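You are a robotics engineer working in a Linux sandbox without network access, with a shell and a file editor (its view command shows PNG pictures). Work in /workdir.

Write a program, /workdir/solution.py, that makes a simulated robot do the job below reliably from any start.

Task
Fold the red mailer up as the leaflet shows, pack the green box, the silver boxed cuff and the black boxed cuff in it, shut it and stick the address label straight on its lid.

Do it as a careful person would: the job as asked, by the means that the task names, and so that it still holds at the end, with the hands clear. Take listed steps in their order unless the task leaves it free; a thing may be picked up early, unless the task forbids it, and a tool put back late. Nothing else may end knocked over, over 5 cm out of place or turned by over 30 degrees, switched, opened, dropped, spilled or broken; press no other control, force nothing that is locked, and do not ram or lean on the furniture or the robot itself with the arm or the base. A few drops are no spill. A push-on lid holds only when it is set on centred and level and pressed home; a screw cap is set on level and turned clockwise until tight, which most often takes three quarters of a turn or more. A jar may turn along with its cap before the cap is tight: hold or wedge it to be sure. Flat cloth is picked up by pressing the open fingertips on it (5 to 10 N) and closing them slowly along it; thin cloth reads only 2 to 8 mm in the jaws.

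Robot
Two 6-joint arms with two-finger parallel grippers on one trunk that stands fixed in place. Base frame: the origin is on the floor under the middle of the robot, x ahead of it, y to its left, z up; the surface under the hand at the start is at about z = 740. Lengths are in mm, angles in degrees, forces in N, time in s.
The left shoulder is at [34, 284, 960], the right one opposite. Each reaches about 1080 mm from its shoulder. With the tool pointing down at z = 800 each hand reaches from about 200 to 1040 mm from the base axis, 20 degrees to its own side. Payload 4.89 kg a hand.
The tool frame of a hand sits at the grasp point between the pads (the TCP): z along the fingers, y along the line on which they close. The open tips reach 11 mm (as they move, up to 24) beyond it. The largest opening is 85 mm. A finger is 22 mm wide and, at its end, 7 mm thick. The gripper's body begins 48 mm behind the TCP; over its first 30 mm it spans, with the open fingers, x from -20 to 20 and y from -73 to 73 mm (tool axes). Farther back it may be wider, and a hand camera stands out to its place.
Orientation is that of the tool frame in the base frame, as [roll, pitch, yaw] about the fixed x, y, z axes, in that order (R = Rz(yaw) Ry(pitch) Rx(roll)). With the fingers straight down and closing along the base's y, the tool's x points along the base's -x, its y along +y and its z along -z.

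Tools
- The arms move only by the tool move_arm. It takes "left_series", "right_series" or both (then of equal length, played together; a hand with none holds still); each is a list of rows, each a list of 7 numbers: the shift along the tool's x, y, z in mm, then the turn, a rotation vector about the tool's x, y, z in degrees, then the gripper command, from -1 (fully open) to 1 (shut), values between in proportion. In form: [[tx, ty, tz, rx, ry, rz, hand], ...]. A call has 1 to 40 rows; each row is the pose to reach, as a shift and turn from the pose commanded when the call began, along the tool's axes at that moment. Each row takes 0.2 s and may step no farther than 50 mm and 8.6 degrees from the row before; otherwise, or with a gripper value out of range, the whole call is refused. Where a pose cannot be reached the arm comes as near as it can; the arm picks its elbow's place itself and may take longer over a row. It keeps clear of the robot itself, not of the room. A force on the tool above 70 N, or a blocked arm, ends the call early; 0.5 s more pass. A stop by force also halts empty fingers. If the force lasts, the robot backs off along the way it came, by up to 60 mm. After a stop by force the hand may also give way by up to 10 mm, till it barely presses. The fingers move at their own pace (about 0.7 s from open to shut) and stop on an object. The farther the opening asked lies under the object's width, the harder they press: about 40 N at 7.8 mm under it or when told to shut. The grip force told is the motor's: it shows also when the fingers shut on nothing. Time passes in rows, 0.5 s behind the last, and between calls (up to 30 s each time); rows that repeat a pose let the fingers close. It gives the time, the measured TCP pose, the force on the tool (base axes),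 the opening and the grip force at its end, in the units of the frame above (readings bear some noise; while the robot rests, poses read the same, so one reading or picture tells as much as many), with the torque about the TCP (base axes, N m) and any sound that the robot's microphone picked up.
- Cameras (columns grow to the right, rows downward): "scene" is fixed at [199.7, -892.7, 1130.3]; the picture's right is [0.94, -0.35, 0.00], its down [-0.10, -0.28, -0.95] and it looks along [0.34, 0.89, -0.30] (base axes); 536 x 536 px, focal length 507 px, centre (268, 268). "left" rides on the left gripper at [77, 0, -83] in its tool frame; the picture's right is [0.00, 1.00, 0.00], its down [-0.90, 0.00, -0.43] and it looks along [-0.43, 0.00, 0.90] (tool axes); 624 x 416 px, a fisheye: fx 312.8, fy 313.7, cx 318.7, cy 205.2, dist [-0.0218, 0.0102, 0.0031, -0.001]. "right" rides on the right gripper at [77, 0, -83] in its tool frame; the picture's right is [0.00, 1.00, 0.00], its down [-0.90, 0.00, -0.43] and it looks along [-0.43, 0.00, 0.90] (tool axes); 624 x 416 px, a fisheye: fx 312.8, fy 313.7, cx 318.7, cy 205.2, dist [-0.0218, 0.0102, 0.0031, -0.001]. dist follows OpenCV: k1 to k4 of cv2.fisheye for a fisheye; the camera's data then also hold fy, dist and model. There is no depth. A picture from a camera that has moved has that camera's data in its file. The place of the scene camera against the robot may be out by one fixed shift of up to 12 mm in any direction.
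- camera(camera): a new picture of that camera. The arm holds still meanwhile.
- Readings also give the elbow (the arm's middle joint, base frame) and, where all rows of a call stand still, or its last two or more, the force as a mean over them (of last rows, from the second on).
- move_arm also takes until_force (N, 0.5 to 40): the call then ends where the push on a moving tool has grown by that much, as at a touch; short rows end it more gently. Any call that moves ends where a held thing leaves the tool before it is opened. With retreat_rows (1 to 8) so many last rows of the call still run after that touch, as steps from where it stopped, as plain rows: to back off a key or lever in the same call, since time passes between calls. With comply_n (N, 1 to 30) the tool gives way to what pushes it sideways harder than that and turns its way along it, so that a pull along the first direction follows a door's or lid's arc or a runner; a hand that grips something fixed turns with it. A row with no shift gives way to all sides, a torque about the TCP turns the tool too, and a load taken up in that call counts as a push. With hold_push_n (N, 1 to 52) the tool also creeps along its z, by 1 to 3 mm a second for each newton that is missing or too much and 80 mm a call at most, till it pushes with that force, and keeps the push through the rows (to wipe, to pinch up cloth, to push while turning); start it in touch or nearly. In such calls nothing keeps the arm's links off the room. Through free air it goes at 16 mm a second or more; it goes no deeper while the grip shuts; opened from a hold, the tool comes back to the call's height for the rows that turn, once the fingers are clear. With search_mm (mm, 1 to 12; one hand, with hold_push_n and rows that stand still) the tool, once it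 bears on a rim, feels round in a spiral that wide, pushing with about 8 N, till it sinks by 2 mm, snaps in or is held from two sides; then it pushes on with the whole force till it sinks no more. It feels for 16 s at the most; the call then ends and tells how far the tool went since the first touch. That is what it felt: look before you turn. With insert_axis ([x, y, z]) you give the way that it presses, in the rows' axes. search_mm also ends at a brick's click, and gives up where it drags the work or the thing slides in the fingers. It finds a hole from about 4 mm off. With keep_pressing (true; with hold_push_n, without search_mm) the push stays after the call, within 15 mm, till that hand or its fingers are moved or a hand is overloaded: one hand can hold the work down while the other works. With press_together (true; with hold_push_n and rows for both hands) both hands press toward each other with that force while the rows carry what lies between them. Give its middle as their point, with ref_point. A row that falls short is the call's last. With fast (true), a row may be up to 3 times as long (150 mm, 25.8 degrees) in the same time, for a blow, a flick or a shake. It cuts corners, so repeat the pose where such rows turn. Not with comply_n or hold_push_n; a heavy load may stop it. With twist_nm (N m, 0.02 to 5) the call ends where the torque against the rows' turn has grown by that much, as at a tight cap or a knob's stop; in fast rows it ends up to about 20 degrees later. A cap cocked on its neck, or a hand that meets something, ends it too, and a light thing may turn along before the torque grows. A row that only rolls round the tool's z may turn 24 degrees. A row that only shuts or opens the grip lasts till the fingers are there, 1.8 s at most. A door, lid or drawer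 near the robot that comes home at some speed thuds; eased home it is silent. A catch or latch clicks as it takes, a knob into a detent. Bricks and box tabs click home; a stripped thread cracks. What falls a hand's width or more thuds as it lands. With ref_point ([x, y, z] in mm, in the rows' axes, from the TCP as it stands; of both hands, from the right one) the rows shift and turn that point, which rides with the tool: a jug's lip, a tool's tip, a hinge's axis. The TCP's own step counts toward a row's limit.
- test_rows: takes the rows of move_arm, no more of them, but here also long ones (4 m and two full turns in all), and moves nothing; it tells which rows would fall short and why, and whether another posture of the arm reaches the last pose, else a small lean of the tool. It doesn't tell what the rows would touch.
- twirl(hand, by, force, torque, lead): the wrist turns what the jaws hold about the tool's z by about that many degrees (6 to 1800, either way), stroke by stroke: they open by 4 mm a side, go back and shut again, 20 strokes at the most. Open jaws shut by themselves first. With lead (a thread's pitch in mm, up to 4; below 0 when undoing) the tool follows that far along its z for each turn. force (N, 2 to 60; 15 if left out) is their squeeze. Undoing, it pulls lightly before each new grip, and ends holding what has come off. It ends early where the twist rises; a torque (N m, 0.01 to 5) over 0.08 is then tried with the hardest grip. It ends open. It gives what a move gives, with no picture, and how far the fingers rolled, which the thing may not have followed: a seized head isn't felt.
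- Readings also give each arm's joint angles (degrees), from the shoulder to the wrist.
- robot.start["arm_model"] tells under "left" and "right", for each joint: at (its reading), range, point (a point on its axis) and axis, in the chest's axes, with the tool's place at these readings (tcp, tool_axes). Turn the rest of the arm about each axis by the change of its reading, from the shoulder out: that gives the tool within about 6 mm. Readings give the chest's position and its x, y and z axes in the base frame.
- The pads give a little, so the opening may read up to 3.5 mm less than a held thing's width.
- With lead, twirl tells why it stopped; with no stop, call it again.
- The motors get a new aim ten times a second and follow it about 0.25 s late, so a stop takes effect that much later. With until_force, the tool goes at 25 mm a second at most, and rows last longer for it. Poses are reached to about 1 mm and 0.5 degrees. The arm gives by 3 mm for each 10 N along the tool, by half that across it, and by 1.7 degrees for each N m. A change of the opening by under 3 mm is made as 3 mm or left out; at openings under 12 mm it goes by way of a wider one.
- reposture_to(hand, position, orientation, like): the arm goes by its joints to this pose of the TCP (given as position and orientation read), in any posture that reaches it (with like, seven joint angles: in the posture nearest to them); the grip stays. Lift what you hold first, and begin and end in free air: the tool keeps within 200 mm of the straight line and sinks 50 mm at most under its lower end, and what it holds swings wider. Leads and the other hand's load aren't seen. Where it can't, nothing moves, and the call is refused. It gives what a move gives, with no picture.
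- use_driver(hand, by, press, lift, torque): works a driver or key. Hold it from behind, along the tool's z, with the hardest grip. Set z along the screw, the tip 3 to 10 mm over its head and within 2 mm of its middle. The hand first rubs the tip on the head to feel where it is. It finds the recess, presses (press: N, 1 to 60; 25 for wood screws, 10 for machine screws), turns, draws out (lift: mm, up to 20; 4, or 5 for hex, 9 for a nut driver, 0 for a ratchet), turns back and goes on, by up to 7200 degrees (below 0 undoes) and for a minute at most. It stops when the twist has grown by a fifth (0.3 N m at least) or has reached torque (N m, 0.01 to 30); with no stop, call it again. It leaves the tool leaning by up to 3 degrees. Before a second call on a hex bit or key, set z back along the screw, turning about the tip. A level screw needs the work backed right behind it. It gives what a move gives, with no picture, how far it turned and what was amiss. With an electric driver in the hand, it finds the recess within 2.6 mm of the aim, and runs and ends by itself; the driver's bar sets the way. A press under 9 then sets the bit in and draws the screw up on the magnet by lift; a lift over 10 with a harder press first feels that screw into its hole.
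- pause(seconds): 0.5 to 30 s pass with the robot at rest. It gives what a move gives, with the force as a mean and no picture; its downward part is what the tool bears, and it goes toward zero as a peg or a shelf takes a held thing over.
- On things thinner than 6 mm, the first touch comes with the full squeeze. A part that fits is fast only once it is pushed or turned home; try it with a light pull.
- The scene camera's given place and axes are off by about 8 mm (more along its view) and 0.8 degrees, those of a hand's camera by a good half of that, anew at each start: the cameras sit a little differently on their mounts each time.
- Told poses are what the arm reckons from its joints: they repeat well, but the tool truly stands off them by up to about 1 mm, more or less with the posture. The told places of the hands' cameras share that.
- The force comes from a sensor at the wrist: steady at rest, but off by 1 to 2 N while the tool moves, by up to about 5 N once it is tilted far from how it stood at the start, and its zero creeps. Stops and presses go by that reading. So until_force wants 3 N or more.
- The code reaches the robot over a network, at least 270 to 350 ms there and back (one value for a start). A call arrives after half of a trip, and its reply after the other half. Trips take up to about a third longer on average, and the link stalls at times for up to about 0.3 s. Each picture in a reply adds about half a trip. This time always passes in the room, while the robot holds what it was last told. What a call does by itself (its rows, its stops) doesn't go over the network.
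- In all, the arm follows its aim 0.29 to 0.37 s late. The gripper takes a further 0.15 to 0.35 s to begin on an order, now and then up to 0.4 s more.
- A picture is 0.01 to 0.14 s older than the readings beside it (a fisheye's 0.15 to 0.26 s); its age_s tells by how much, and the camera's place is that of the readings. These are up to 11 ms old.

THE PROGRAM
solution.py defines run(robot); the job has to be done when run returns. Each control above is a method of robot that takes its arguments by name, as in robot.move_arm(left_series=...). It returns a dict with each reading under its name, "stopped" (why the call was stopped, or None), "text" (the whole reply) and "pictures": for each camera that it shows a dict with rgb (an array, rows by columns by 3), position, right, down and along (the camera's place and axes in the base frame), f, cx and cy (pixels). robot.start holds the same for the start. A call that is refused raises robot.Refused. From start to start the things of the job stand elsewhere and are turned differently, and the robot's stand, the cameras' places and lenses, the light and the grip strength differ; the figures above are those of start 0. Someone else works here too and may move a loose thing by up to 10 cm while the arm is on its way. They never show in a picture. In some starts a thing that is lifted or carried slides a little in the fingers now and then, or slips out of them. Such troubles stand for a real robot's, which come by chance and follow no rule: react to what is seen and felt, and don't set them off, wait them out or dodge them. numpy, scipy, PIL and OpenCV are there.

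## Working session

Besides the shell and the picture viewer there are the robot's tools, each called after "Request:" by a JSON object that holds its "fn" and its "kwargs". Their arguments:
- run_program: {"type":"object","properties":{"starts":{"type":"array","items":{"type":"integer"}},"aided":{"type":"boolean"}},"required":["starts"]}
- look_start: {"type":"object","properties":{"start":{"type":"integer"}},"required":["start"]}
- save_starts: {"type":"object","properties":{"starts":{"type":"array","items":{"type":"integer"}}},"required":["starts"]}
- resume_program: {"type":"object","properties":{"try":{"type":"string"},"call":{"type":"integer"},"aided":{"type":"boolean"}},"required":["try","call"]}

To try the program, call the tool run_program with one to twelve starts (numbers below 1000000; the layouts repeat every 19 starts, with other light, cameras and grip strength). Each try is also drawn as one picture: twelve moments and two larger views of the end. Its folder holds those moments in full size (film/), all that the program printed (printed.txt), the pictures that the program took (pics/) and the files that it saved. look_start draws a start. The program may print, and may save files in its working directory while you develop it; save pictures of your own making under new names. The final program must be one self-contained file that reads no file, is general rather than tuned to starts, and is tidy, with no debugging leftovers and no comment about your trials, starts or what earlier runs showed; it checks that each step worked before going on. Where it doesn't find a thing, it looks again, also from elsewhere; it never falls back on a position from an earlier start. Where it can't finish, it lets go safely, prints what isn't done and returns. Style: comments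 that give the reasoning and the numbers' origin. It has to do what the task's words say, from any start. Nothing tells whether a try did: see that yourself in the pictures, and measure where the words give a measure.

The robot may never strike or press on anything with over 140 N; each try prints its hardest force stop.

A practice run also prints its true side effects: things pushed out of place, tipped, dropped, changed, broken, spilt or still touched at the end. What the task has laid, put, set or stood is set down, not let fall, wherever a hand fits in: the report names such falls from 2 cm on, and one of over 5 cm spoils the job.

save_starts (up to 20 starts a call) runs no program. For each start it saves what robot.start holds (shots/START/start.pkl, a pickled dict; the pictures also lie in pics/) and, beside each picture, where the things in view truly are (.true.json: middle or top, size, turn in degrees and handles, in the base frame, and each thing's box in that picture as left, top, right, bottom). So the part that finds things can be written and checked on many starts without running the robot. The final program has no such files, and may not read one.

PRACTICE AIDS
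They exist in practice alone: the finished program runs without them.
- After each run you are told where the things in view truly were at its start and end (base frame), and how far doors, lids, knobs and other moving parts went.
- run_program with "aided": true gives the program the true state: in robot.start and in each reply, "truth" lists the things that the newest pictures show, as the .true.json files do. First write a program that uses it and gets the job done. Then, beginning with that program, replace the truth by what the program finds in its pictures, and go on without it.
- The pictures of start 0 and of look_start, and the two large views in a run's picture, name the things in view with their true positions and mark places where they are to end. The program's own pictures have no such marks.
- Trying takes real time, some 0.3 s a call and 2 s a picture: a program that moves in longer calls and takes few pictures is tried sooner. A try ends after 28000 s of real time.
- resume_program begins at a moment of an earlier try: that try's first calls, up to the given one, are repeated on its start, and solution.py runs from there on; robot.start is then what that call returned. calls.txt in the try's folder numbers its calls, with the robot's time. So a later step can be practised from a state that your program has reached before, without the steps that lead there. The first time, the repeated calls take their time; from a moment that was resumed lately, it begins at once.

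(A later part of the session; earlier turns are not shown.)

```bash
cd /workdir; cat dev/job.py
```

```text
HAND={1:'left',-1:'right'}; XC,YC,YAW=500,-170,0; XR=0
PARK=[V(690,-630),V(540,-630)]; CUFF=(84,58,68); GREEN=(55,40,22)
def cs(a): return np.cos(np.radians(a)),np.sin(np.radians(a))
def unit(v): v=np.array(v,float); return v/np.linalg.norm(v)
class Job(Arms):
    def __init__(s,robot):
        super().__init__(robot); s.hook=None; s.cams=('scene',); s.latched=set(); s.T={}
    def look(s,tag='',cams=None):
        T=s.show(tag,cams or s.cams); m=T.get('red mailer')
        if m and m['tilt']<3: s.o=V(*m['centre'][:2],740); s.M=rot(Z,m['yaw']+90)
        if s.hook: s.hook(tag)
        s.T.update(T); return s.T
    def log(s,tag,cams=None):
        s.show(tag,cams or (s.cams if tag[0].isupper() else ('scene',)))
        if s.hook: s.hook(tag)
    def tip(s,p,R,g=0,off=(0,0)):
        """waypoint that puts the point off (tool x, y) of the fingertips' plane at p; p, R in the mailer frame"""
        R=s.M@R; return (s.o+s.M@V(*p)-R@V(*off,tipz(g)),R,g)
    def where(s,h,off=(0,0)):
        p,R=s.pose(h); return s.M.T@(p+R@V(*off,tipz(min(85,s.last[h+'_finger_gap'])))-s.o)
    def run(s,h,ws,**kw): return s.play(**{h:ws},**kw)
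    def rise(s,h,z=150):
        p,R=s.cmd[h]; s.go(h,V(p[0],p[1],max(p[2],740+z)))
    def hold(s,h,x,y,R,n=20,high=120):
        low=7*abs(R[2,1])+11*abs(R[2,0])
        s.run(h,[s.tip((x,y,high),R),s.tip((x,y,14+low),R)])
        s.run(h,[s.tip((x,y,-6),R)],until_force=5)
        s.run(h,[(None,)]*6,hold_push_n=n,keep_pressing=True,insert_axis=[float(v) for v in (s.M@R).T@-Z])
    def press(s,h,n,axis=-Z,rows=6,**kw):
        """creep along axis (mailer frame) till the push is n"""
        return s.run(h,[(None,)]*rows,hold_push_n=n,insert_axis=[float(v) for v in s.cmd[h][1].T@s.M@unit(axis)],**kw)
    def hover(s):
        s.rise('left',200); s.rise('right',200)
        s.play(**{h:[s.tip((-20,sd*175,200),DOWN)] for sd,h in HAND.items()})
    def shift(s,h,x,y=YC):
        p,R=s.cmd[h]; goal=V(x,y,740); D=rot(Z,YAW)@s.M.T; s.go(h,goal+D@(p-s.o),D@R,step=20,turn=3); s.o,s.M=goal,rot(Z,YAW)
    def ready(s,tol=1,tag='ready',goal=None):
        goal=goal or (XC,YC)
        for k in range(4):
            s.hover(); s.look(tag); yaw=np.degrees(np.arctan2(s.M[1,0],s.M[0,0]))
            if np.linalg.norm(s.o-V(*goal,740))<10*tol and abs(yaw-YAW)<2.5*tol: return
            if k or goal==(XC,YC): print('recentre',s.o,yaw)
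            at=lambda z,g=40:s.tip((-66.5,-35,z),lean(0,0,90),g); o=s.o
            s.run('right',[at(180),at(95)]); s.look('drag')
            if np.linalg.norm(s.o-o)>5 or s.run('right',[at(54)],until_force=4)['stopped']: continue
            s.run('right',[at(54,16),at(54,0),(None,)],step=3); s.shift('right',*goal); s.run('right',[at(54),(None,)])
        raise RuntimeError('not in place')
    def push_back(s):
        R=lean(-20); at=lambda x,z:s.tip((x,0,z),R,80,(-11,0))
        s.run('left',[at(40,120),at(50,14),at(66.5,14)]); s.shift('left',max(XC,s.o[0]+5),s.o[1]); s.run('left',[at(45,16),at(20,120)])
    def rub(s,h,E,u,r,cam=-X,pre=4,top=45,n=3,shrink=1.5,g=78):
        R0=frame(-Z,u)
        if R0[:,0]@cam<0: R0=frame(-Z,-u)
        sg=np.sign(u@R0[:,1]); off=(0,-sg*g/2)
        at=lambda d,z,t=3.5,g=g:s.tip(E+u*d+Z*z,rot(np.cross(Z,u),-t)@R0,g,(0,-sg*g/2))
        for k in range(3):
            s.run(h,[at(-8,120 if k==0 else 60),at(-8,8)]); F1=s.force(h); s.run(h,[at(-8,-6)],until_force=3); z0=s.where(h,off)[2]+.3
            s.run(h,[at(-6,z0+.8),at(-3,z0)]); d=-3; F0=s.force(h)
            while -(s.force(h)-F0)@s.M@u<pre+1.5*k and d<12: d+=1; s.run(h,[at(d,z0)])
            note('   rub z0',round(z0,1),'d',d,s.where(h,off),s.force(h))
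            s.run(h,[at(d+r-(r-shrink*j/n)*cs(top*j/n)[0],z0+(r-shrink*j/n)*cs(top*j/n)[1]) for j in range(1,n+1)])
            F=-(s.force(h)-F1)@s.M@u; s.log('rubbed')
            if F>2: break
            print('rub again',F)
        s.run(h,[at(-8,r*.6,12),at(-10,20,30),at(-4,7,40)])
        return at
    def back_wall(s):
        s.play(left=[s.tip((200,120,200),DOWN)],right=[s.tip((200,-150,200),DOWN,78)])
        s.hold('left',226,20,lean(0,10))
        at=s.rub('right',V(226,-168,0),Y,66)
        s.rise('left',60); s.hold('left',-44,20,lean(-20,10,-30),30,60); along=68
        def wing(a,b,w,g=0,psi=35,out=0):
            rb,n=V(cs(b)[0],0,cs(b)[1]),V(-cs(b)[1],0,cs(b)[0]); c,sn=cs(w); d=-Y*c+n*sn
            z=-(d*cs(psi)[0]+rb*cs(psi)[1]); p=V(66.5+79*cs(a)[0],-102,1.5+79*cs(a)[1])+along*rb+39*d-z*out
            return s.o+s.M@p,s.M@frame(z,Y*sn+n*c),g
        s.run('right',[at(14,7,40),at(24,10,30),wing(0,0,75,78,15,-4),wing(0,0,78,50,35),wing(0,0,80,16)]); s.run('right',[(None,None,0),(None,)])
        s.rise('left',60); s.run('left',[s.tip((-20,120,200),DOWN)]); s.look('pinched'); s.shift('right',max(s.o[0]-15,min(s.o[0],380)),YC-5); s.look('squared',('scene','left','right')); s.hold('left',-44,20,lean(-20,10,-30),30)
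        s.run('right',[wing(*k) for k in ((15,15,76),(30,30,68),(45,44,56),(60,58,42),(75,68,27),(90,78,12),(103,83,5),(115,88,0))])
        s.run('right',[wing(*k) for k in ((135,96,-8),(150,100,-15),(163,100,-15))]); s.log('163')
        s.press('right',33,V(-.2,0,-1),10); s.log('over')
        along+=(s.pose('right')[0]-wing(163,100,-15)[0])[2]; note('along',along)
        s.run('right',[wing(*k) for k in ((160,100,-15),(145,98,-12),(130,92,-8),(110,80,0),(90,63,0))])
        s.run('left',[s.tip((-50,25,60),lean(-20,10,-30)),s.tip((-30,120,200),DOWN)]); s.log('free')
        s.run('right',[wing(90,63,0,50),(None,),wing(90,63,0,50,out=70)]); s.run('right',[s.tip((-20,-230,200),DOWN)]); s.look('back wall'); s.push_back(); s.hover(); s.look('pushed')
    def front_wall(s):
        s.rise('right',190); s.rise('left',150)
        s.play(left=[s.tip((-100,140,150),DOWN,78)],right=[s.tip((-20,-230,190),DOWN),s.tip((-105,-30,130),lean(0,-10))])
        s.hold('right',-105,-20,lean(0,-10))
        at=s.rub('left',V(-100,170,0),-Y,60)
        s.rise('right',60); s.hold('right',36,-45,lean(-8,-6),35,60)
        def ear(a,w,g=0,psi=40,out=0):
            rb,n=V(-cs(a)[0],0,cs(a)[1]),V(cs(a)[1],0,cs(a)[0]); c,sn=cs(w); d=Y*c+n*sn
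            z=-(d*cs(psi)[0]+rb*cs(psi)[1]); p=V(-66.5,110,1.5)+52*rb+39*d-z*out
            return s.o+s.M@p,s.M@frame(z,Y*sn-n*c),g
        s.run('left',[at(14,7,40),at(24,10,30),ear(0,75,78,15,-2),ear(0,78,50),ear(0,80,16)]); s.run('left',[(None,None,0),(None,)]); s.log('pinched')
        s.run('left',[ear(*k) for k in ((15,78),(30,72),(45,62),(60,50),(75,35),(88,20),(98,6),(98,6))]); s.log('raised')
        s.run('left',[ear(*k) for k in ((88,-8),(80,-22),(80,-22),(68,-5))]); s.run('left',[ear(68,-5,50),(None,),ear(68,-5,50,out=70)]); s.log('rests')
        def push(a,r=64):
            c,sn=cs(a); R=lean(-np.interp(a,[120,170],[42,25]),np.interp(a,[90,150],[0,15]),-90)
            return s.tip((-66.5-r*c-1.5*sn,60,1.5+r*sn-1.5*c),R,0,(0,7))
        s.run('left',[s.tip((-150,200,130),lean(-20,20)),s.tip((-180,120,100),lean(-35,10,-70)),push(25,120),push(25,70)]+[push(a,62) for a in (38,50,65,80,95,110,125)])
        s.run('left',[push(a,62) for a in range(128,161,2)]); s.log('160')
        s.press('left',35,V(.1,0,-1),8); s.log('over')
        s.run('left',[push(a) for a in (155,140,125,110,95,80)]+[push(70,110)]); s.look('Front wall')
    def ear(s,sd,e,top=170,z=24,r=47):
        """sd side, e=-1 front +1 back"""
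        h=HAND[sd]; inn=V(-e,0,0); H=V(e*66.5,sd*110,1.5)
        def at(a,zz=z,rr=r):
            c,sn=cs(a); d=V(0,sd,0)*c+inn*sn; nrm=V(0,sd,0)*sn-inn*c
            if e>0: R=lean(*V(np.interp(a,[-20,40,130,170],[12,0,-10,-11]),sd*np.interp(a,[0,45,90,130,170],[53,46,36,24,10])))
            else: R=lean(*V(np.interp(a,[0,50,130,170],[-14,0,10,11]),sd*np.interp(a,[-20,50,90,130,170],[0,34,36,24,10])))
            R=rot(Z,-sd*np.clip(a,-45,0)*(e<0))@R; n=R.T@nrm
            p=H+d*rr+nrm*(1.5+11*abs(n[0])+7*abs(n[1])); p[2]=zz
            return s.tip(p,R)
        if e>0:
            behind=lambda x,y,z:s.tip((x,sd*y,z),lean(8,sd*53))
            s.run(h,[behind(70,260,130),behind(132,215,60),behind(132,146,z),behind(110,150,z),behind(90,155,z)],step=30); s.log('in')
        else: s.run(h,[at(-20,110,100),at(-64,100,52),at(-62,z,52)]); s.log('in')
        s.run(h,[at(a) for a in np.arange(0 if e>0 else -50,91,10)],step=30); s.log('90')
        s.run(h,[at(a) for a in np.arange(100,top+1,10)],step=30); s.log('ear max')
        s.run(h,[at(150),at(130),at(105),at(80),at(70,z,55),at(70,110,90)]); s.log('ear rest')
    def hold_floor(s,sd):
        """the hand of the far side holds the floor while side sd is worked"""
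        h,o=HAND[sd],HAND[-sd]; R=lean(0,-sd*8,sd*90)
        s.rise(h,150); s.rise(o,150)
        s.play(**{h:[s.tip((-20,sd*230,150),DOWN)],o:[s.tip((-5,-sd*75,130),R)]})
        s.hold(o,0,-sd*55,R,30)
    def ears(s,sd):
        s.hold_floor(sd); s.ear(sd,1); s.ear(sd,-1)
    def true_walls(s,sd):
        h=HAND[sd]; R=lean(-12,sd*10)
        f=lambda x,z:s.tip((x,sd*75,z),R,0,(-11,0))
        s.run(h,[f(-100,120),f(-100,45),f(-72,45),f(-63,45),f(-63,45),f(-72,45),f(-100,45),f(-100,120)]); s.log('front')
        T=s.look('front'); bw,l=T['back wall']['now'],T.get('lid',{'now':-28})['now']
        def top(bw,l,dx=11,dz=-18): return s.tip((66.5+79*cs(bw)[0]+201.5*cs(bw+l)[0]+dx,sd*65,1.5+79*cs(bw)[1]+201.5*cs(bw+l)[1]+dz),DOWN)
        s.run(h,[s.tip((-60,sd*200,200),DOWN),s.tip((40,sd*200,300),DOWN),top(bw,l,30,80),top(bw,l,30)])
        s.run(h,[top(*k) for k in np.linspace((bw,l),(92,-18),6)]+[top(92,-4),top(92,-4)],step=20); s.log('pushed')
        s.run(h,[top(92,-18,14),top(92,-18,14,50),s.tip((40,sd*200,330),DOWN)]); s.log('back')
    def two(s,sd,yo,zo,tilt,g):
        return s.tip((XR,sd*yo,zo),lean(0,sd*tilt),g,(0,sd*g/2))
    def upper(s,sd,y,z,tilt,g):
        return s.tip((XR,sd*y,z),lean(0,sd*tilt),g,(0,-sd*(g/2+3.5)))
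    def side(s,sd):
        h=HAND[sd]; log=s.log
        at=s.rub(h,V(XR,sd*277,0),-sd*Y,80,top=40)
        s.run(h,[at(14,7,40),at(26,18,40)]); log('under')
        P=lambda a,r,t,g=78:at(164-r*cs(a)[0],r*cs(a)[1],t,g)
        s.run(h,[P(20,135,40),P(35,130,40),P(50,125,35),P(65,122,35),P(80,120,35),P(95,118,35),P(106,113,35,45)]); log('over')
        s.run(h,[P(95,118,35,45),P(85,122,35),P(65,130,35),P(50,150,35),P(45,190,40)]); log('free')
        u=lambda a,r,t,g=66:s.upper(sd,113+r*cs(a)[0],r*cs(a)[1],t,g)
        s.run(h,[u(40,165,45),u(45,125,45),u(60,118,45),u(75,116,45)]); log('75')
        s.run(h,[u(90,115,45),u(105,113,45)]); log('105')
        s.run(h,[s.two(sd,117,60,42,64)]); log('two')
    def roll(s,sd):
        h=HAND[sd]; two=lambda *a:s.two(sd,*a); log=s.log
        s.run(h,[two(116,z,t,g) for t,g,z in ((25,58,62),(12,52,58),(4,46,52),(0,38,46),(0,38,46),(0,24,40),(0,24,40),(0,24,30))]); log('rolled')
        s.latch(sd)
    def latch(s,sd):
        h=HAND[sd]; log=s.log
        at=lambda y,g,pitch=0:s.tip((XR,sd*y,29),lean(pitch,0),g)
        for y,g in ((106.5,19),(109,14),(110,0)):
            s.run(h,[at(y,g)]); s.run(h,[at(y,g,p) for p in (5,-5,5,-5,0)]); log(f'g{g}')
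        s.run(h,[(None,None,40)]*2); log('open')
        s.run(h,[s.tip((XR,sd*109,18),DOWN,40)])
        r=s.press(h,45,rows=8); 'click' in r['text'] or print('NO CLICK'); log('pressed')
        s.rise(h,130)
    def things(s,name,cams):
        L=[]
        for c in cams:
            for t in s.shot(c):
                if t['name']==name and not any(np.hypot(*(V(*t['centre'][:2])-k[0]))<5 for k in L): L.append((V(*t['centre'][:2]),t['yaw']))
        return L
    def pick(s,h,name,c,size,zs):
        """z: height of the fingertips while gripping"""
        width,top=size[1:]; g=min(85,width+24)
        for k in range(6):
            c,yaw=min(s.things(name,(h,)),key=lambda k:np.linalg.norm(k[0]-c))
            at=lambda z:(V(*c,740+z+tipz(width)),R,g); yaw=(yaw+90)%180-90
            for z,a in [(z,a) for z in zs for a in (yaw,yaw-np.copysign(180,yaw))]:
                R=lean(yaw=a)
                if s.can(h,[(s.cmd[h][0],between(s.cmd[h][1],R,.5),g),at(top+50),at(z-2)]): break
            else: raise RuntimeError('out of reach')
            if np.linalg.norm(s.cmd[h][0]-at(top+15)[0])>3 or angle(s.cmd[h][1],R)>3:
                if k: s.rise(h,top+70)
                s.run(h,[(V(*c,s.cmd[h][0][2]),R,g),at(top+15)],step=25); continue
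            if s.run(h,[at(z)],until_force=4)['stopped']: s.rise(h,top+70); continue
            s.run(h,[(None,None,width-6)]*2); note('   grip',s.last[h+'_finger_gap'],s.last[h+'_finger_force'])
            if abs(s.last[h+'_finger_gap']-width)<3.5: return c,z
            s.run(h,[(None,None,g)]*2); s.rise(h,top+70)
        raise RuntimeError('no grip')
    def bring(s,h,name,c,size,zs,path):
        """path() yields the places (x, y, height of the thing's underside, orientation) to carry it through"""
        for k in range(5):
            s.go(h,V(*c,740+size[2]+125),None,min(85,size[1]+24)); s.tag='pick'; c,z=s.pick(h,name,c,size,zs); z0=740+z+tipz(size[1])
            def move(p,R=None,**kw):
                s.go(h,V(*p[:2],z0+p[2]),R,carry=True,**kw)
                if s.last[h+'_finger_gap']<size[1]-4: raise Slip()
            try:
                move((*c,15),step=5); s.tag='carry'; s.shot(h)
                for leg in path(c):
                    s.run(h,[(V(*p[:2],z0+p[2]),R) for p,R in leg],carry=True,step=25)
                    if s.last[h+'_finger_gap']<size[1]-4: raise Slip()
                move((*leg[-1][0][:2],-10),until_force=4); note('   put',s.pose(h)[0][2]-z0)
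                s.run(h,[(None,None,size[1]+12)]*2); s.rise(h,150); return
            except Slip:
                print('SLIP',name,s.last['time_s'],'height',round(s.pose(h)[0][2]-z0)); c=s.pose(h)[0][:2]; s.rise(h,200)
        raise RuntimeError('keeps slipping')
    def survey(s):
        s.look('start',('scene','left','right'))
        for yaw,yl,yr,z,lx in ((0,190,-190,250,0),(-90,100,-230,220,0),(90,230,-100,220,0),(0,150,-150,200,-25)):
            s.play(left=[s.tip((70,yl,z),lean(lx,0,yaw),85)],right=[s.tip((70,yr,z),lean(lx,0,yaw),85)]); s.log('survey',('scene','left','right'))
    def park(s):
        s.play(left=[(V(480,330,1020),DOWN,85)],right=[(V(540,-290,1020),DOWN,85)]); s.tag='cuffs'; s.shot('left')
        L=sorted(s.things('boxed cuff',('scene','right')),key=lambda k:-k[0][0])
        for (c,yaw),to in sorted(zip(L,PARK),key=lambda k:k[0][0][1]):
            s.bring('right','boxed cuff',c,CUFF,(40,52),lambda c:[[((*to,15),DOWN)]])
    def pack(s):
        s.play(left=[(V(420,350,1000),DOWN,85)],right=[(V(520,-480,960),DOWN,85)]); s.tag='green'
        def into(c,sd,x,y):
            at=lambda x,y,z:((*(s.o+s.M@V(x,y,0))[:2],z),s.M@DOWN)
            if sd*(s.M.T@(V(*c,740)-s.o))[1]>220:
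                yield [at(-10,sd*250,15)]
                s.look('carried'); c=s.cmd[HAND[sd]][0][:2]
            yield [((*c,98),None),at(x,y,98)]
        (c,yaw),=s.things('green box',('left',))
        s.bring('left','green box',c,GREEN,(4,10),lambda c:into(c,1,12,0)); s.look('green in')
        s.run('left',[s.tip((-20,175,200),DOWN)])
        for y,p in zip((54,-54),PARK[::-1]):
            s.bring('right','boxed cuff',p,CUFF,(40,52),lambda c:into(c,-1,11,y)); s.look('cuff in')
            s.go('right',s.o+s.M@V(-10,-230,171))
        s.go('right',s.o+s.M@V(-10,-50,300)); s.look('Packed')
    def close(s):
        s.hold_lid(1); s.look('held'); s.go('left',None,None,0); s.wing(1); s.free_lid(1); s.run('right',[s.tip((20,-250,305),DOWN)]); s.look('free')
        s.hold_lid(-1); s.look('held'); s.wing(-1)
        R=lean(-5,-30); s.run('right',[s.tip((-45,-170,140),R),s.tip((-40,-113,100),R,0,(0,-7))]); s.run('right',[s.tip((-40,-110,70),R,0,(0,-7))],until_force=4)
        s.run('right',[(None,)]*6,hold_push_n=20,keep_pressing=True,insert_axis=[float(v) for v in (s.M@R).T@-Z]); s.log('wall held')
        s.tuck(); s.run('right',[s.tip((-45,-150,130),R),s.tip((-45,-300,240),DOWN)]); s.look('tucked'); s.shut()
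        s.go('left',s.o+V(0,0,260),DOWN); T=s.look('Closed')
    def box(s,cams=('scene','right')):
        T=s.truth(cams); l=T['lid']; a=l['axis']; s.M=rot(Z,np.degrees(np.arctan2(a[0],-a[1]))); s.o=V(*l['centre'][:2],740)
    def label(s):
        h='left'; s.go(h,V(540,330,1020),DOWN,24); s.tag='feeder'; t=s.truth((h,))['address label']
        c,Q=V(*t['centre'][:2],740),rot(Z,t['yaw']+90); SG=np.sign(lean(0,0,-90)[:,1]@X); B=10
        def at(x,z,g=0,b=55):
            R=Q@lean(-b,0,-90); return c+Q@V(x,-39,z)-R@V(0,-SG*g/2,tipz(g)),R,g
        arc=lambda b,r=11,g=0,up=0:at(-16.7-r*cs(90-b)[0],75+r*cs(90-b)[1]+up,g,b)
        s.run(h,[at(-60,220,24,0),at(-87,110,24)]); t=s.truth((h,))['address label']; c,Q=V(*t['centre'][:2],740),rot(Z,t['yaw']+90)
        s.run(h,[at(-87,110,24),at(-72,68,24)]); s.truth((h,)); s.run(h,[at(-40,68,24)],step=10)
        s.run(h,[arc(55,21,20),arc(40,16,16),arc(30,11,16)],step=5); s.run(h,[arc(30),(None,)])
        s.run(h,[arc(B)],step=3,turn=4); s.run(h,[arc(B,up=35)],step=2); s.run(h,[at(0,150,0,B)],step=5); s.run(h,[at(0,200,0,20),at(-27.7,200,0,60)],step=15); s.log('peeled')
        s.run('right',[s.tip((33,-64,215),lean(0,0,90),0)]); s.tag='box'; s.box()
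        c,Q=s.o+s.M@V(0,-24,0),s.M; top=81.5; b=55
        lay=lambda a,g=0,r=15:at(50-66.7*cs(a)[0]-r*cs(90-b)[0],top+66.7*cs(a)[1]+r*cs(90-b)[1],g,b)
        s.run(h,[at(-60,200,0,b),at(-40,170,0,b)],step=30,turn=5); s.run(h,[lay(a) for a in (50,40,30,20,8)],step=5)
        for k in range(3):
            s.tag='servo'; t=s.truth(('right',))['address label']; D=s.M@rot(Z,-90-t['yaw']); m=V(*t['centre'][:2],740)
            c=s.o+s.M@V(0,-24,0)+D@(c-m); Q=D@Q; s.run(h,[lay(8)],step=3,turn=3)
        RR=lean(0,0,90)
        def dab(x,y,**kw):
            s.run('right',[s.tip((x,y-24,s.where('right')[2].clip(95)),RR),s.tip((x,y-24,90),RR)]); s.run('right',[s.tip((x,y-24,70),RR)],until_force=3,step=2); s.press('right',10,rows=8,**kw)
        dab(33,0,keep_pressing=True)
        s.run(h,[lay(4)]); s.run(h,[lay(4,16),(None,)]); s.run(h,[at(-62,top+12,16),at(-100,top+45,16)],step=5); s.log('let go')
        s.go('right',s.pose('right')[0]+Z*20); s.run('right',[s.tip((33,-175,150),RR)]); s.run(h,[at(-100,top+100,16,50)]); s.go(h,V(480,200,1020),DOWN)
        for x,y in ((0,0),(33,33),(33,-33),(0,-33),(0,33),(-33,33),(-33,0),(-33,-33)):
            s.go('right',s.pose('right')[0]+Z*14); dab(x,y)
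        s.rise('right',260); T=s.look('Labelled'); print(T['address label'],T['lid'])
    def all(s):
        s.cams=('scene','left','right'); s.survey(); s.park(); s.look('parked')
        s.back_wall(); s.front_wall(); s.ready(.5); s.ears(1); s.ready(); s.ears(-1); s.log('Ears'); s.true_walls(-1); s.look('true')
        for sd in (-1,1): s.hold_floor(sd); s.look('held'); s.side(sd); s.roll(sd); s.latched.add(sd); s.look('side'); s.ready()
        s.pack(); s.ready(goal=(520,-70)); s.close(); s.label()
    def lidpt(s,th,a,y=0,d=0):
        c,sn=cs(th); return V(66.5-a*sn-d*c,y,80.5+a*c-d*sn)
    def on_tuck(s,sd,th,ph,g=0,a=32,out=0):
        o=HAND[-sd]; psi=12 if sd>0 else 35; Q=rot(Y,-th-ph); R=Q@lean(0,-sd*psi,90)
        p=s.lidpt(th,129.5,0 if sd>0 else 5)+Q@Z*a-R[:,2]*out
        return s.tip(p,R)[:2]+(g,)
    def hold_lid(s,sd,n=20):
        """the hand of the far side pinches the tuck flap from above while the wing of side sd is folded"""
        o=HAND[-sd]; th=s.T['lid']['now']+s.T['back wall']['now']-90; at=lambda *a,**k:s.on_tuck(sd,*a,**k)
        s.rise(o,330); s.run(o,[at(th,0,85,out=80),at(th,0,85)]); s.run(o,[(None,None,20)]); s.run(o,[(None,None,0),(None,)])
        s.run(o,[at(0,0)],step=10)
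        s.run(o,[(None,)]*6,hold_push_n=n,keep_pressing=True,insert_axis=[float(v) for v in s.cmd[o][1].T@-Z])
    def free_lid(s,sd):
        o=HAND[-sd]; s.go(o,s.pose(o)[0]+Z); s.run(o,[(None,None,60),(None,)]); s.run(o,[s.on_tuck(sd,0,0,60,out=90)])
    def wing(s,sd,top=170,start=-45):
        h=HAND[sd]; H=s.lidpt(0,65,sd*102)
        def at(a,r=50,up=0):
            c,sn=cs(a); d=V(-sn,sd*c,0); nrm=V(c,sd*sn,0)
            R=lean(np.interp(a,[-40,0,90,180],[25,14,0,-15]),sd*50); n=R.T@nrm
            return s.tip(H+d*r+nrm*(1.5+11*abs(n[0])+7*abs(n[1]))+Z*up,R)
        if start<0: s.rise(h,240); s.run(h,[at(0,160,100),at(start,110),at(start,55)])
        s.run(h,[at(a) for a in np.linspace(start,top,int((top-start)/12)+2)[1:]]+[(None,)],step=30); s.log('max')
        s.run(h,[at(a) for a in (150,125,100,80,60)]+[at(35,100,40)],step=30); s.log('rest')
    def tuck(s,top=112):
        at=lambda *a,**k:s.on_tuck(-1,*a,**k)
        p,R=s.cmd['left']; note('   crept',s.pose('left')[0]-at(0,0)[0]); s.go('left',s.pose('left')[0]+Z)
        s.run('left',[(None,None,18)]); s.run('left',[at(0,0,18)]); s.run('left',[(None,None,0),(None,)])
        s.run('left',[at(-10,0),at(-18,10)]+[at(-20,a) for a in np.linspace(20,top,10)]); s.log('tuck max')
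        s.run('left',[at(-18,90),at(-15,75),at(-12,58)]); s.run('left',[(None,None,50),(None,)]); s.log('open')
        s.run('left',[at(-12,58,50,out=90)]); s.look('tuck rest')
    def vee(s,th,ph,D=40,tilt=None,y=0):
        """open jaws astride the corner between lid and tuck flap; fingertips D below the corner"""
        al=(180-ph)/2; R=rot(Y,al-th)@lean(0,0,-90); g=2*(D*np.tan(np.radians(al))+1.5/cs(al)[0])
        return s.tip(s.lidpt(th,129.5,y)+R[:,2]*D,R,g)
    def shut(s):
        h='left'; th=s.T['lid']['now']+s.T['back wall']['now']-90
        def front(th,ph,a,tilt,g=85):
            Q=rot(Y,-th-ph); return s.tip(s.lidpt(th,129.5)+Q@V(1.5,0,a),lean(tilt,0,-90),g,(0,SG*g/2))
        def rear(th,a,tilt,g=85): return s.tip(s.lidpt(th,a,0,-1.5),lean(tilt,0,-90),g,(0,-SG*g/2))
        SG=np.sign(lean(0,0,-90)[:,1]@-X)
        s.rise(h,330); s.run(h,[(None,s.M@DOWN,85),s.tip((20,0,340),lean(0,0,-90),85)])
        s.run(h,[front(th,30,75,0),front(th,55,52,0)]); s.log('above')
        s.run(h,[front(th+5,75,50,5),front(0,90,48,15),front(5,105,48,22)]); s.log('v105')
        s.run(h,[s.vee(10,110),s.vee(15,115)]); s.log('vee')
        s.run(h,[s.vee(t,116) for t in (20,25,30,35,40)]); s.log('v40')
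        s.run(h,[s.vee(t,116) for t in (45,50,55,58,61,63)]); s.log('v63')
        s.run(h,[rear(65,84,-28,62),rear(68,88,-20,75),rear(72,95,-10),rear(80,100,0),rear(88,100,0),rear(92,100,0),(None,)]); s.log('down')
        s.run(h,[rear(88,100,0),rear(80,100,0),rear(70,100,0)]); s.rise(h,200); s.look('shut')
```

```bash
cd /workdir; for s in 14 0; do echo == $s; grep -v "^  t=" runs/069_start$s/log.txt | grep -A32 -m1 "^true " | cut -c1-260; done
```

```text
== 14
true 384.4 | ([503.0, -171.0, 741.0], -90.0, 0) bw=88 fw=92 lbe=86 lfe=88 l=-17 rbe=85 rfe=88 | F [-4.8  3.9 29.9] [ 1.1 -0.1 -0.2]
   resync [-1.1  1.7 -5.5]
held 396.8 | ([502.0, -171.0, 741.0], -90.0, 0) bw=88 fw=92 lbe=86 lfe=88 l=-17 rbe=85 rfe=88 rlw=4 | F [-6.3  4.7 29.1] [ 0.5  0.1 -0.3]
   rub z0 0.5 d 3 [   0.5 -274.9    0.4] [ 1.2 -5.9 -0.1]
rubbed 411.8 | ([503.0, -171.0, 741.0], -90.0, 0) bw=88 fw=92 lbe=86 lfe=88 rbe=85 rfe=88 riw=22 rlw=4 rwt=19 | F [-5.6  4.7 28.4] [-0.5 -6.6  1.3]
under 415.9 | ([503.0, -171.0, 741.0], -90.0, 0) bw=88 fw=92 lbe=86 lfe=88 l=-17 rbe=85 rfe=88 riw=11 row=4 rwt=9 | F [-6.1  4.  28.4] [-1.6  0.4  0.2]
over 419.3 | ([503.0, -171.0, 741.0], -90.0, 0) bw=87 fw=92 lbe=86 lfe=88 rbe=90 rfe=90 riw=21 rlw=4 row=90 rwt=30 | F [-5.5  4.1 28.7] [-1.9 -2.2  1. ]
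free 422.4 | ([503.0, -171.0, 741.0], -90.0, 0) bw=87 fw=92 lbe=86 lfe=88 l=-17 riw=8 rlw=4 row=44 rwt=13 | F [-5.7  4.8 29.4] [-1.1  0.6 -0.3]
75 425.2 | ([503.0, -171.0, 741.0], -90.0, 0) bw=86 fw=92 lbe=86 lfe=88 rbe=87 rfe=89 riw=8 rlw=4 row=70 rwt=13 | F [-6.7  4.3 30.2] [-0.8  0.3  0.1]
105 427.0 | ([503.0, -171.0, 741.0], -90.0, 0) bw=86 fw=92 lbe=86 lfe=88 rbe=90 rfe=90 riw=19 rlw=4 row=90 rwt=30 | F [-7.   4.6 31.4] [ 0.2 -2.   1. ]
two 429.2 | ([503.0, -171.0, 741.0], -90.0, 0) bw=86 fw=92 lbe=86 lfe=88 rbe=90 rfe=90 riw=20 rlw=4 row=90 rwt=44 | F [-6.6  4.6 30.8] [-0.4 -1.9  0.7]
   go on from 10
rolled 433.9 | ([503.0, -171.0, 741.0], -90.0, 0) bw=86 fw=91 lbe=86 lfe=88 rbe=90 rfe=90 riw=90 rlw=4 row=89 rwt=75 | F [-6.7  4.7 30.9] [0.1 1.1 1.2]
g19 438.6 | ([503.0, -171.0, 741.0], -90.0, 0) bw=86 fw=91 lbe=86 lfe=88 rbe=90 rfe=90 riw=98 rlw=4 row=89 rwt=73 | F [-6.3  4.7 30.9] [0.9 0.2 1.5]
g14 443.4 | ([503.0, -171.0, 741.0], -90.0, 0) bw=86 fw=91 lbe=86 lfe=88 rbe=90 rfe=90 riw=103 rlw=4 row=90 rwt=71 | F [-4.9  3.2 31.1] [ 0.3  2.6 -1.1]
g0 448.2 | ([503.0, -171.0, 741.0], -90.0, 0) bw=86 fw=91 lbe=86 lfe=88 rbe=90 rfe=90 riw=112 rlw=4 row=90 rwt=68 | F [-5.6  0.4 29.8] [-0.1 -1.2  0.3]
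open 450.4 | ([503.0, -171.0, 741.0], -90.0, 0) bw=86 fw=91 lbe=86 lfe=88 rbe=90 rfe=90 riw=98 rlw=4 row=89 rwt=64 | F [-5.7  0.7 30.2] [-0.5  0.   0.1]
pressed 454.6 | ([503.0, -171.0, 741.0], -90.0, 0) bw=86 fw=91 lbe=86 lfe=88 rbe=90 rfe=90 riw=75 row=89 rwt=90 | F [-3.7 -0.5 28.7] [-9.7  0.5 44. ]
   resync [-1.1 -1.6 -4.7]
side 456.8 | ([503.0, -171.0, 741.0], -90.0, 0) bw=86 fw=91 lbe=86 lfe=88 rbe=85 rfe=88 riw=66 rlw=4 row=51 rwt=48 | F [-5.1  0.8 29.9] [ 0.5 -1.1 -0.9]
   resync [-1.1  3.5 -5.2]
ready 464.9 | ([503.0, -171.0, 741.0], -90.0, 0) lbe=86 lfe=88 rbe=85 rfe=88 riw=66 rlw=4 row=51 rwt=48 | F [-0.2 -1.3 -0.3] [ 0.1 -0.7 -0.1]
held 477.5 | ([503.0, -171.0, 741.0], -90.0, 0) bw=86 fw=91 lfe=88 l=-18 rbe=85 rfe=88 riw=66 rlw=4 row=51 rwt=48 | F [ 0.3 -0.7 -0.3] [-6.6 -0.8 30.2]
   rub z0 -0.2 d 3 [ -0. 276.  -0.] [-1.4  4.6 -0.2]
rubbed 492.3 | ([503.0, -171.0, 741.0], -90.0, 0) bw=86 fw=91 lbe=86 liw=24 lwt=17 rbe=85 rfe=88 riw=66 row=51 rwt=48 | F [1.  5.6 2.7] [-5.6 -0.9 29.7]
under 497.3 | ([504.0, -172.0, 741.0], -90.0, 0) bw=86 fw=91 lbe=86 liw=13 low=4 lwt=8 rbe=85 rfe=88 riw=66 row=51 rwt=48 | F [-0.9  0.7 -0.2] [-6.7 -0.6 29.5]
over 500.7 | ([504.0, -172.0, 741.0], -90.0, 0) bw=86 fw=91 lbe=90 liw=23 low=90 lwt=27 rbe=85 rfe=88 riw=66 row=51 | F [-1.5  2.4  2. ] [-6.5 -0.6 29.2]
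free 503.7 | ([504.0, -172.0, 741.0], -90.0, 0) bw=86 fw=91 liw=10 lwt=11 l=-18 rbe=85 rfe=88 riw=66 row=51 rwt=48 | F [-0.8 -0.3 -0.2] [-6.6 -0.8 29.4]
75 507.4 | ([504.0, -172.0, 741.0], -90.0, 0) bw=86 fw=91 lbe=87 lfe=89 liw=10 low=70 lwt=11 rbe=85 rfe=88 riw=66 row=51 | F [-0.9  0.7 -0.2] [-6.1  0.3 29.3]
105 509.2 | ([504.0, -172.0, 741.0], -90.0, 0) bw=86 fw=91 lbe=90 lfe=90 liw=20 low=90 lwt=26 rbe=85 rfe=88 riw=66 row=51 | F [-0.3  2.4  0.9] [-6.3  0.4 29.2]
two 511.4 | ([504.0, -172.0, 741.0], -90.0, 0) bw=86 fw=91 lbe=90 lfe=90 liw=23 low=90 lwt=41 rbe=85 rfe=88 riw=66 row=51 | F [-1.1  2.4  1.4] [-6.  -0.5 29.1]
   go on from 8
   go on from 2
== 0
true 385.7 | ([502.0, -170.0, 741.0], -90.0, 0) bw=87 fw=92 lbe=87 lfe=88 l=-17 rbe=85 rfe=88 | F [-2.6  3.1 30.2] [ 0.2  0.  -0.3]
   resync [-1.1  1.5 -4.5]
held 399.0 | ([502.0, -170.0, 741.0], -90.0, 0) bw=87 fw=92 lbe=87 lfe=88 l=-17 rfe=88 rlw=1 | F [-7.5  5.1 28.9] [0.6 0.2 0.3]
   rub z0 -0.0 d 4 [   0.6 -275.1    0.4] [-1.2 -6.3  0.1]
rubbed 415.4 | ([502.0, -170.0, 741.0], -90.0, 0) bw=87 fw=92 lbe=87 lfe=88 rbe=85 rfe=88 riw=23 rwt=17 | F [-6.8  4.8 28.4] [-0.9 -5.1  1.9]
under 419.7 | ([502.0, -170.0, 741.0], -90.0, 0) bw=87 fw=92 lbe=87 lfe=88 rbe=85 rfe=88 riw=12 row=4 rwt=8 | F [-7.   4.3 28.4] [ 1.9 -0.7  1.8]
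over 423.1 | ([502.0, -170.0, 741.0], -90.0, 0) bw=86 fw=92 lbe=87 lfe=88 rbe=90 riw=22 rlw=1 row=90 rwt=29 | F [-6.8  4.7 28.7] [ 1.9 -3.1  3.7]
free 427.2 | ([502.0, -170.0, 741.0], -90.0, 0) bw=86 fw=92 lbe=87 lfe=88 l=-17 riw=9 rlw=1 rwt=12 | F [-6.5  4.6 29.1] [1.9 0.8 1.9]
75 430.0 | ([502.0, -170.0, 741.0], -90.0, 0) bw=85 fw=92 lbe=87 lfe=88 rbe=87 rfe=89 riw=9 row=70 rwt=12 | F [-7.8  5.  30.6] [ 2.  -0.6  1.9]
105 431.9 | ([502.0, -170.0, 741.0], -90.0, 0) bw=85 fw=92 lbe=87 lfe=88 rbe=90 rfe=90 riw=20 row=90 rwt=29 | F [-7.8  5.4 31. ] [ 2.  -2.3  3.3]
two 434.2 | ([502.0, -170.0, 741.0], -90.0, 0) bw=85 fw=92 lbe=87 lfe=88 rbe=90 rfe=90 riw=22 row=90 rwt=45 | F [-7.7  5.7 31. ] [ 2.2 -2.4  3.4]
rolled 437.9 | ([502.0, -170.0, 741.0], -90.0, 0) bw=86 fw=91 lbe=87 lfe=88 rbe=90 rfe=90 riw=68 row=89 rwt=96 | F [-7.4  4.8 30.5] [-0.1  3.7  4.2]
g19 442.9 | ([502.0, -171.0, 741.0], -90.0, 0) bw=86 fw=91 lbe=87 lfe=88 rbe=90 rfe=90 riw=79 row=89 rwt=88 | F [-6.8  3.1 31. ] [0.9 7.3 4.5]
   go on from 7
g14 449.9 | ([503.0, -171.0, 741.0], -90.0, 0) bw=86 fw=91 lbe=87 lfe=88 rbe=90 rfe=90 riw=102 row=90 rwt=77 | F [-6.6  3.7 31.5] [-0.1 -0.1 -0.5]
g0 454.8 | ([503.0, -171.0, 741.0], -90.0, 0) bw=86 fw=91 lbe=87 lfe=88 rbe=90 rfe=90 riw=102 row=90 rwt=78 | F [-5.3  3.1 30.7] [ 0.5 -3.9  0.2]
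open 457.2 | ([503.0, -171.0, 741.0], -90.0, 0) bw=86 fw=91 lbe=87 lfe=88 rbe=90 rfe=90 riw=101 row=90 rwt=79 | F [-5.3  2.7 30.7] [ 0.2 -0.1  0.2]
pressed 461.5 | ([503.0, -171.0, 741.0], -90.0, 0) bw=88 fw=91 lbe=87 lfe=88 rbe=90 rfe=90 riw=85 row=90 rwt=95 | F [-3.4  1.5 28.9] [-10.6   1.5  44.8]
   resync [-0.9 -1.2 -3.6]
side 463.5 | ([503.0, -171.0, 741.0], -90.0, 0) bw=88 fw=91 lbe=87 lfe=88 rbe=90 rfe=90 riw=85 rlw=1 row=90 rwt=95 | F [-4.6  2.6 30.1] [-0.3  0.4  0. ]
   resync [-1.2  2.4 -4.6]
ready 472.6 | ([502.0, -171.0, 742.0], -90.0, 0) lbe=87 lfe=88 l=-17 rbe=90 riw=85 rlw=1 row=90 rwt=95 | F [-0.3 -0.6  0.3] [ 0.3  0.1 -0.3]
held 485.7 | ([502.0, -171.0, 741.0], -90.0, 0) bw=88 fw=91 lfe=88 l=-17 rbe=90 riw=86 rlw=1 row=90 rwt=94 | F [-1.2 -0.2 -0.1] [-6.2 -0.3 28. ]
   rub z0 0.2 d 3 [ -0.4 275.7   0.2] [-0.1  6.3 -0.3]
rubbed 500.7 | ([503.0, -171.0, 741.0], -90.0, 0) bw=88 fw=91 lbe=87 liw=23 lwt=17 rbe=90 riw=86 row=90 rwt=94 | F [-0.8  6.4  3.4] [-5.8 -1.9 30.1]
under 505.2 | ([503.0, -172.0, 741.0], -90.0, 0) bw=88 fw=91 lbe=87 liw=12 low=4 lwt=8 rbe=90 riw=86 row=90 rwt=94 | F [0.3 2.3 0.5] [-5.6 -1.6 30.5]
over 508.6 | ([503.0, -172.0, 741.0], -90.0, 0) bw=88 fw=91 liw=22 low=90 lwt=26 rbe=90 riw=86 row=90 rwt=94 | F [-0.8  4.3  1.5] [-5.5 -2.1 30.5]
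free 512.5 | ([503.0, -172.0, 741.0], -90.0, 0) bw=88 fw=91 liw=9 lwt=11 l=-18 rbe=90 riw=86 row=90 rwt=94 | F [-0.3  1.5  0.4] [-5.5 -1.8 30.8]
75 515.5 | ([503.0, -172.0, 741.0], -90.0, 0) bw=88 fw=91 lbe=88 liw=9 low=70 lwt=11 rbe=90 riw=86 row=90 rwt=94 | F [0.2 2.3 0.1] [-5.  -1.7 30.8]
105 517.4 | ([503.0, -172.0, 741.0], -90.0, 0) fw=91 lbe=90 lfe=90 liw=20 low=90 lwt=27 rbe=90 riw=86 row=90 rwt=94 | F [-0.2  4.5  1.9] [-4.7 -1.7 30.6]
two 519.6 | ([503.0, -172.0, 741.0], -90.0, 0) fw=91 lbe=90 lfe=90 liw=22 low=90 lwt=43 rbe=90 riw=86 row=90 rwt=94 | F [0.  4.3 1.2] [-5.2 -1.9 30.8]
   go on from 10
rolled 524.9 | ([503.0, -172.0, 741.0], -90.0, 0) fw=91 lbe=90 lfe=90 liw=63 low=90 lwt=99 rbe=90 riw=86 row=90 rwt=94 | F [-2.5 -1.1  5.4] [-5.  -1.8 30.5]
```

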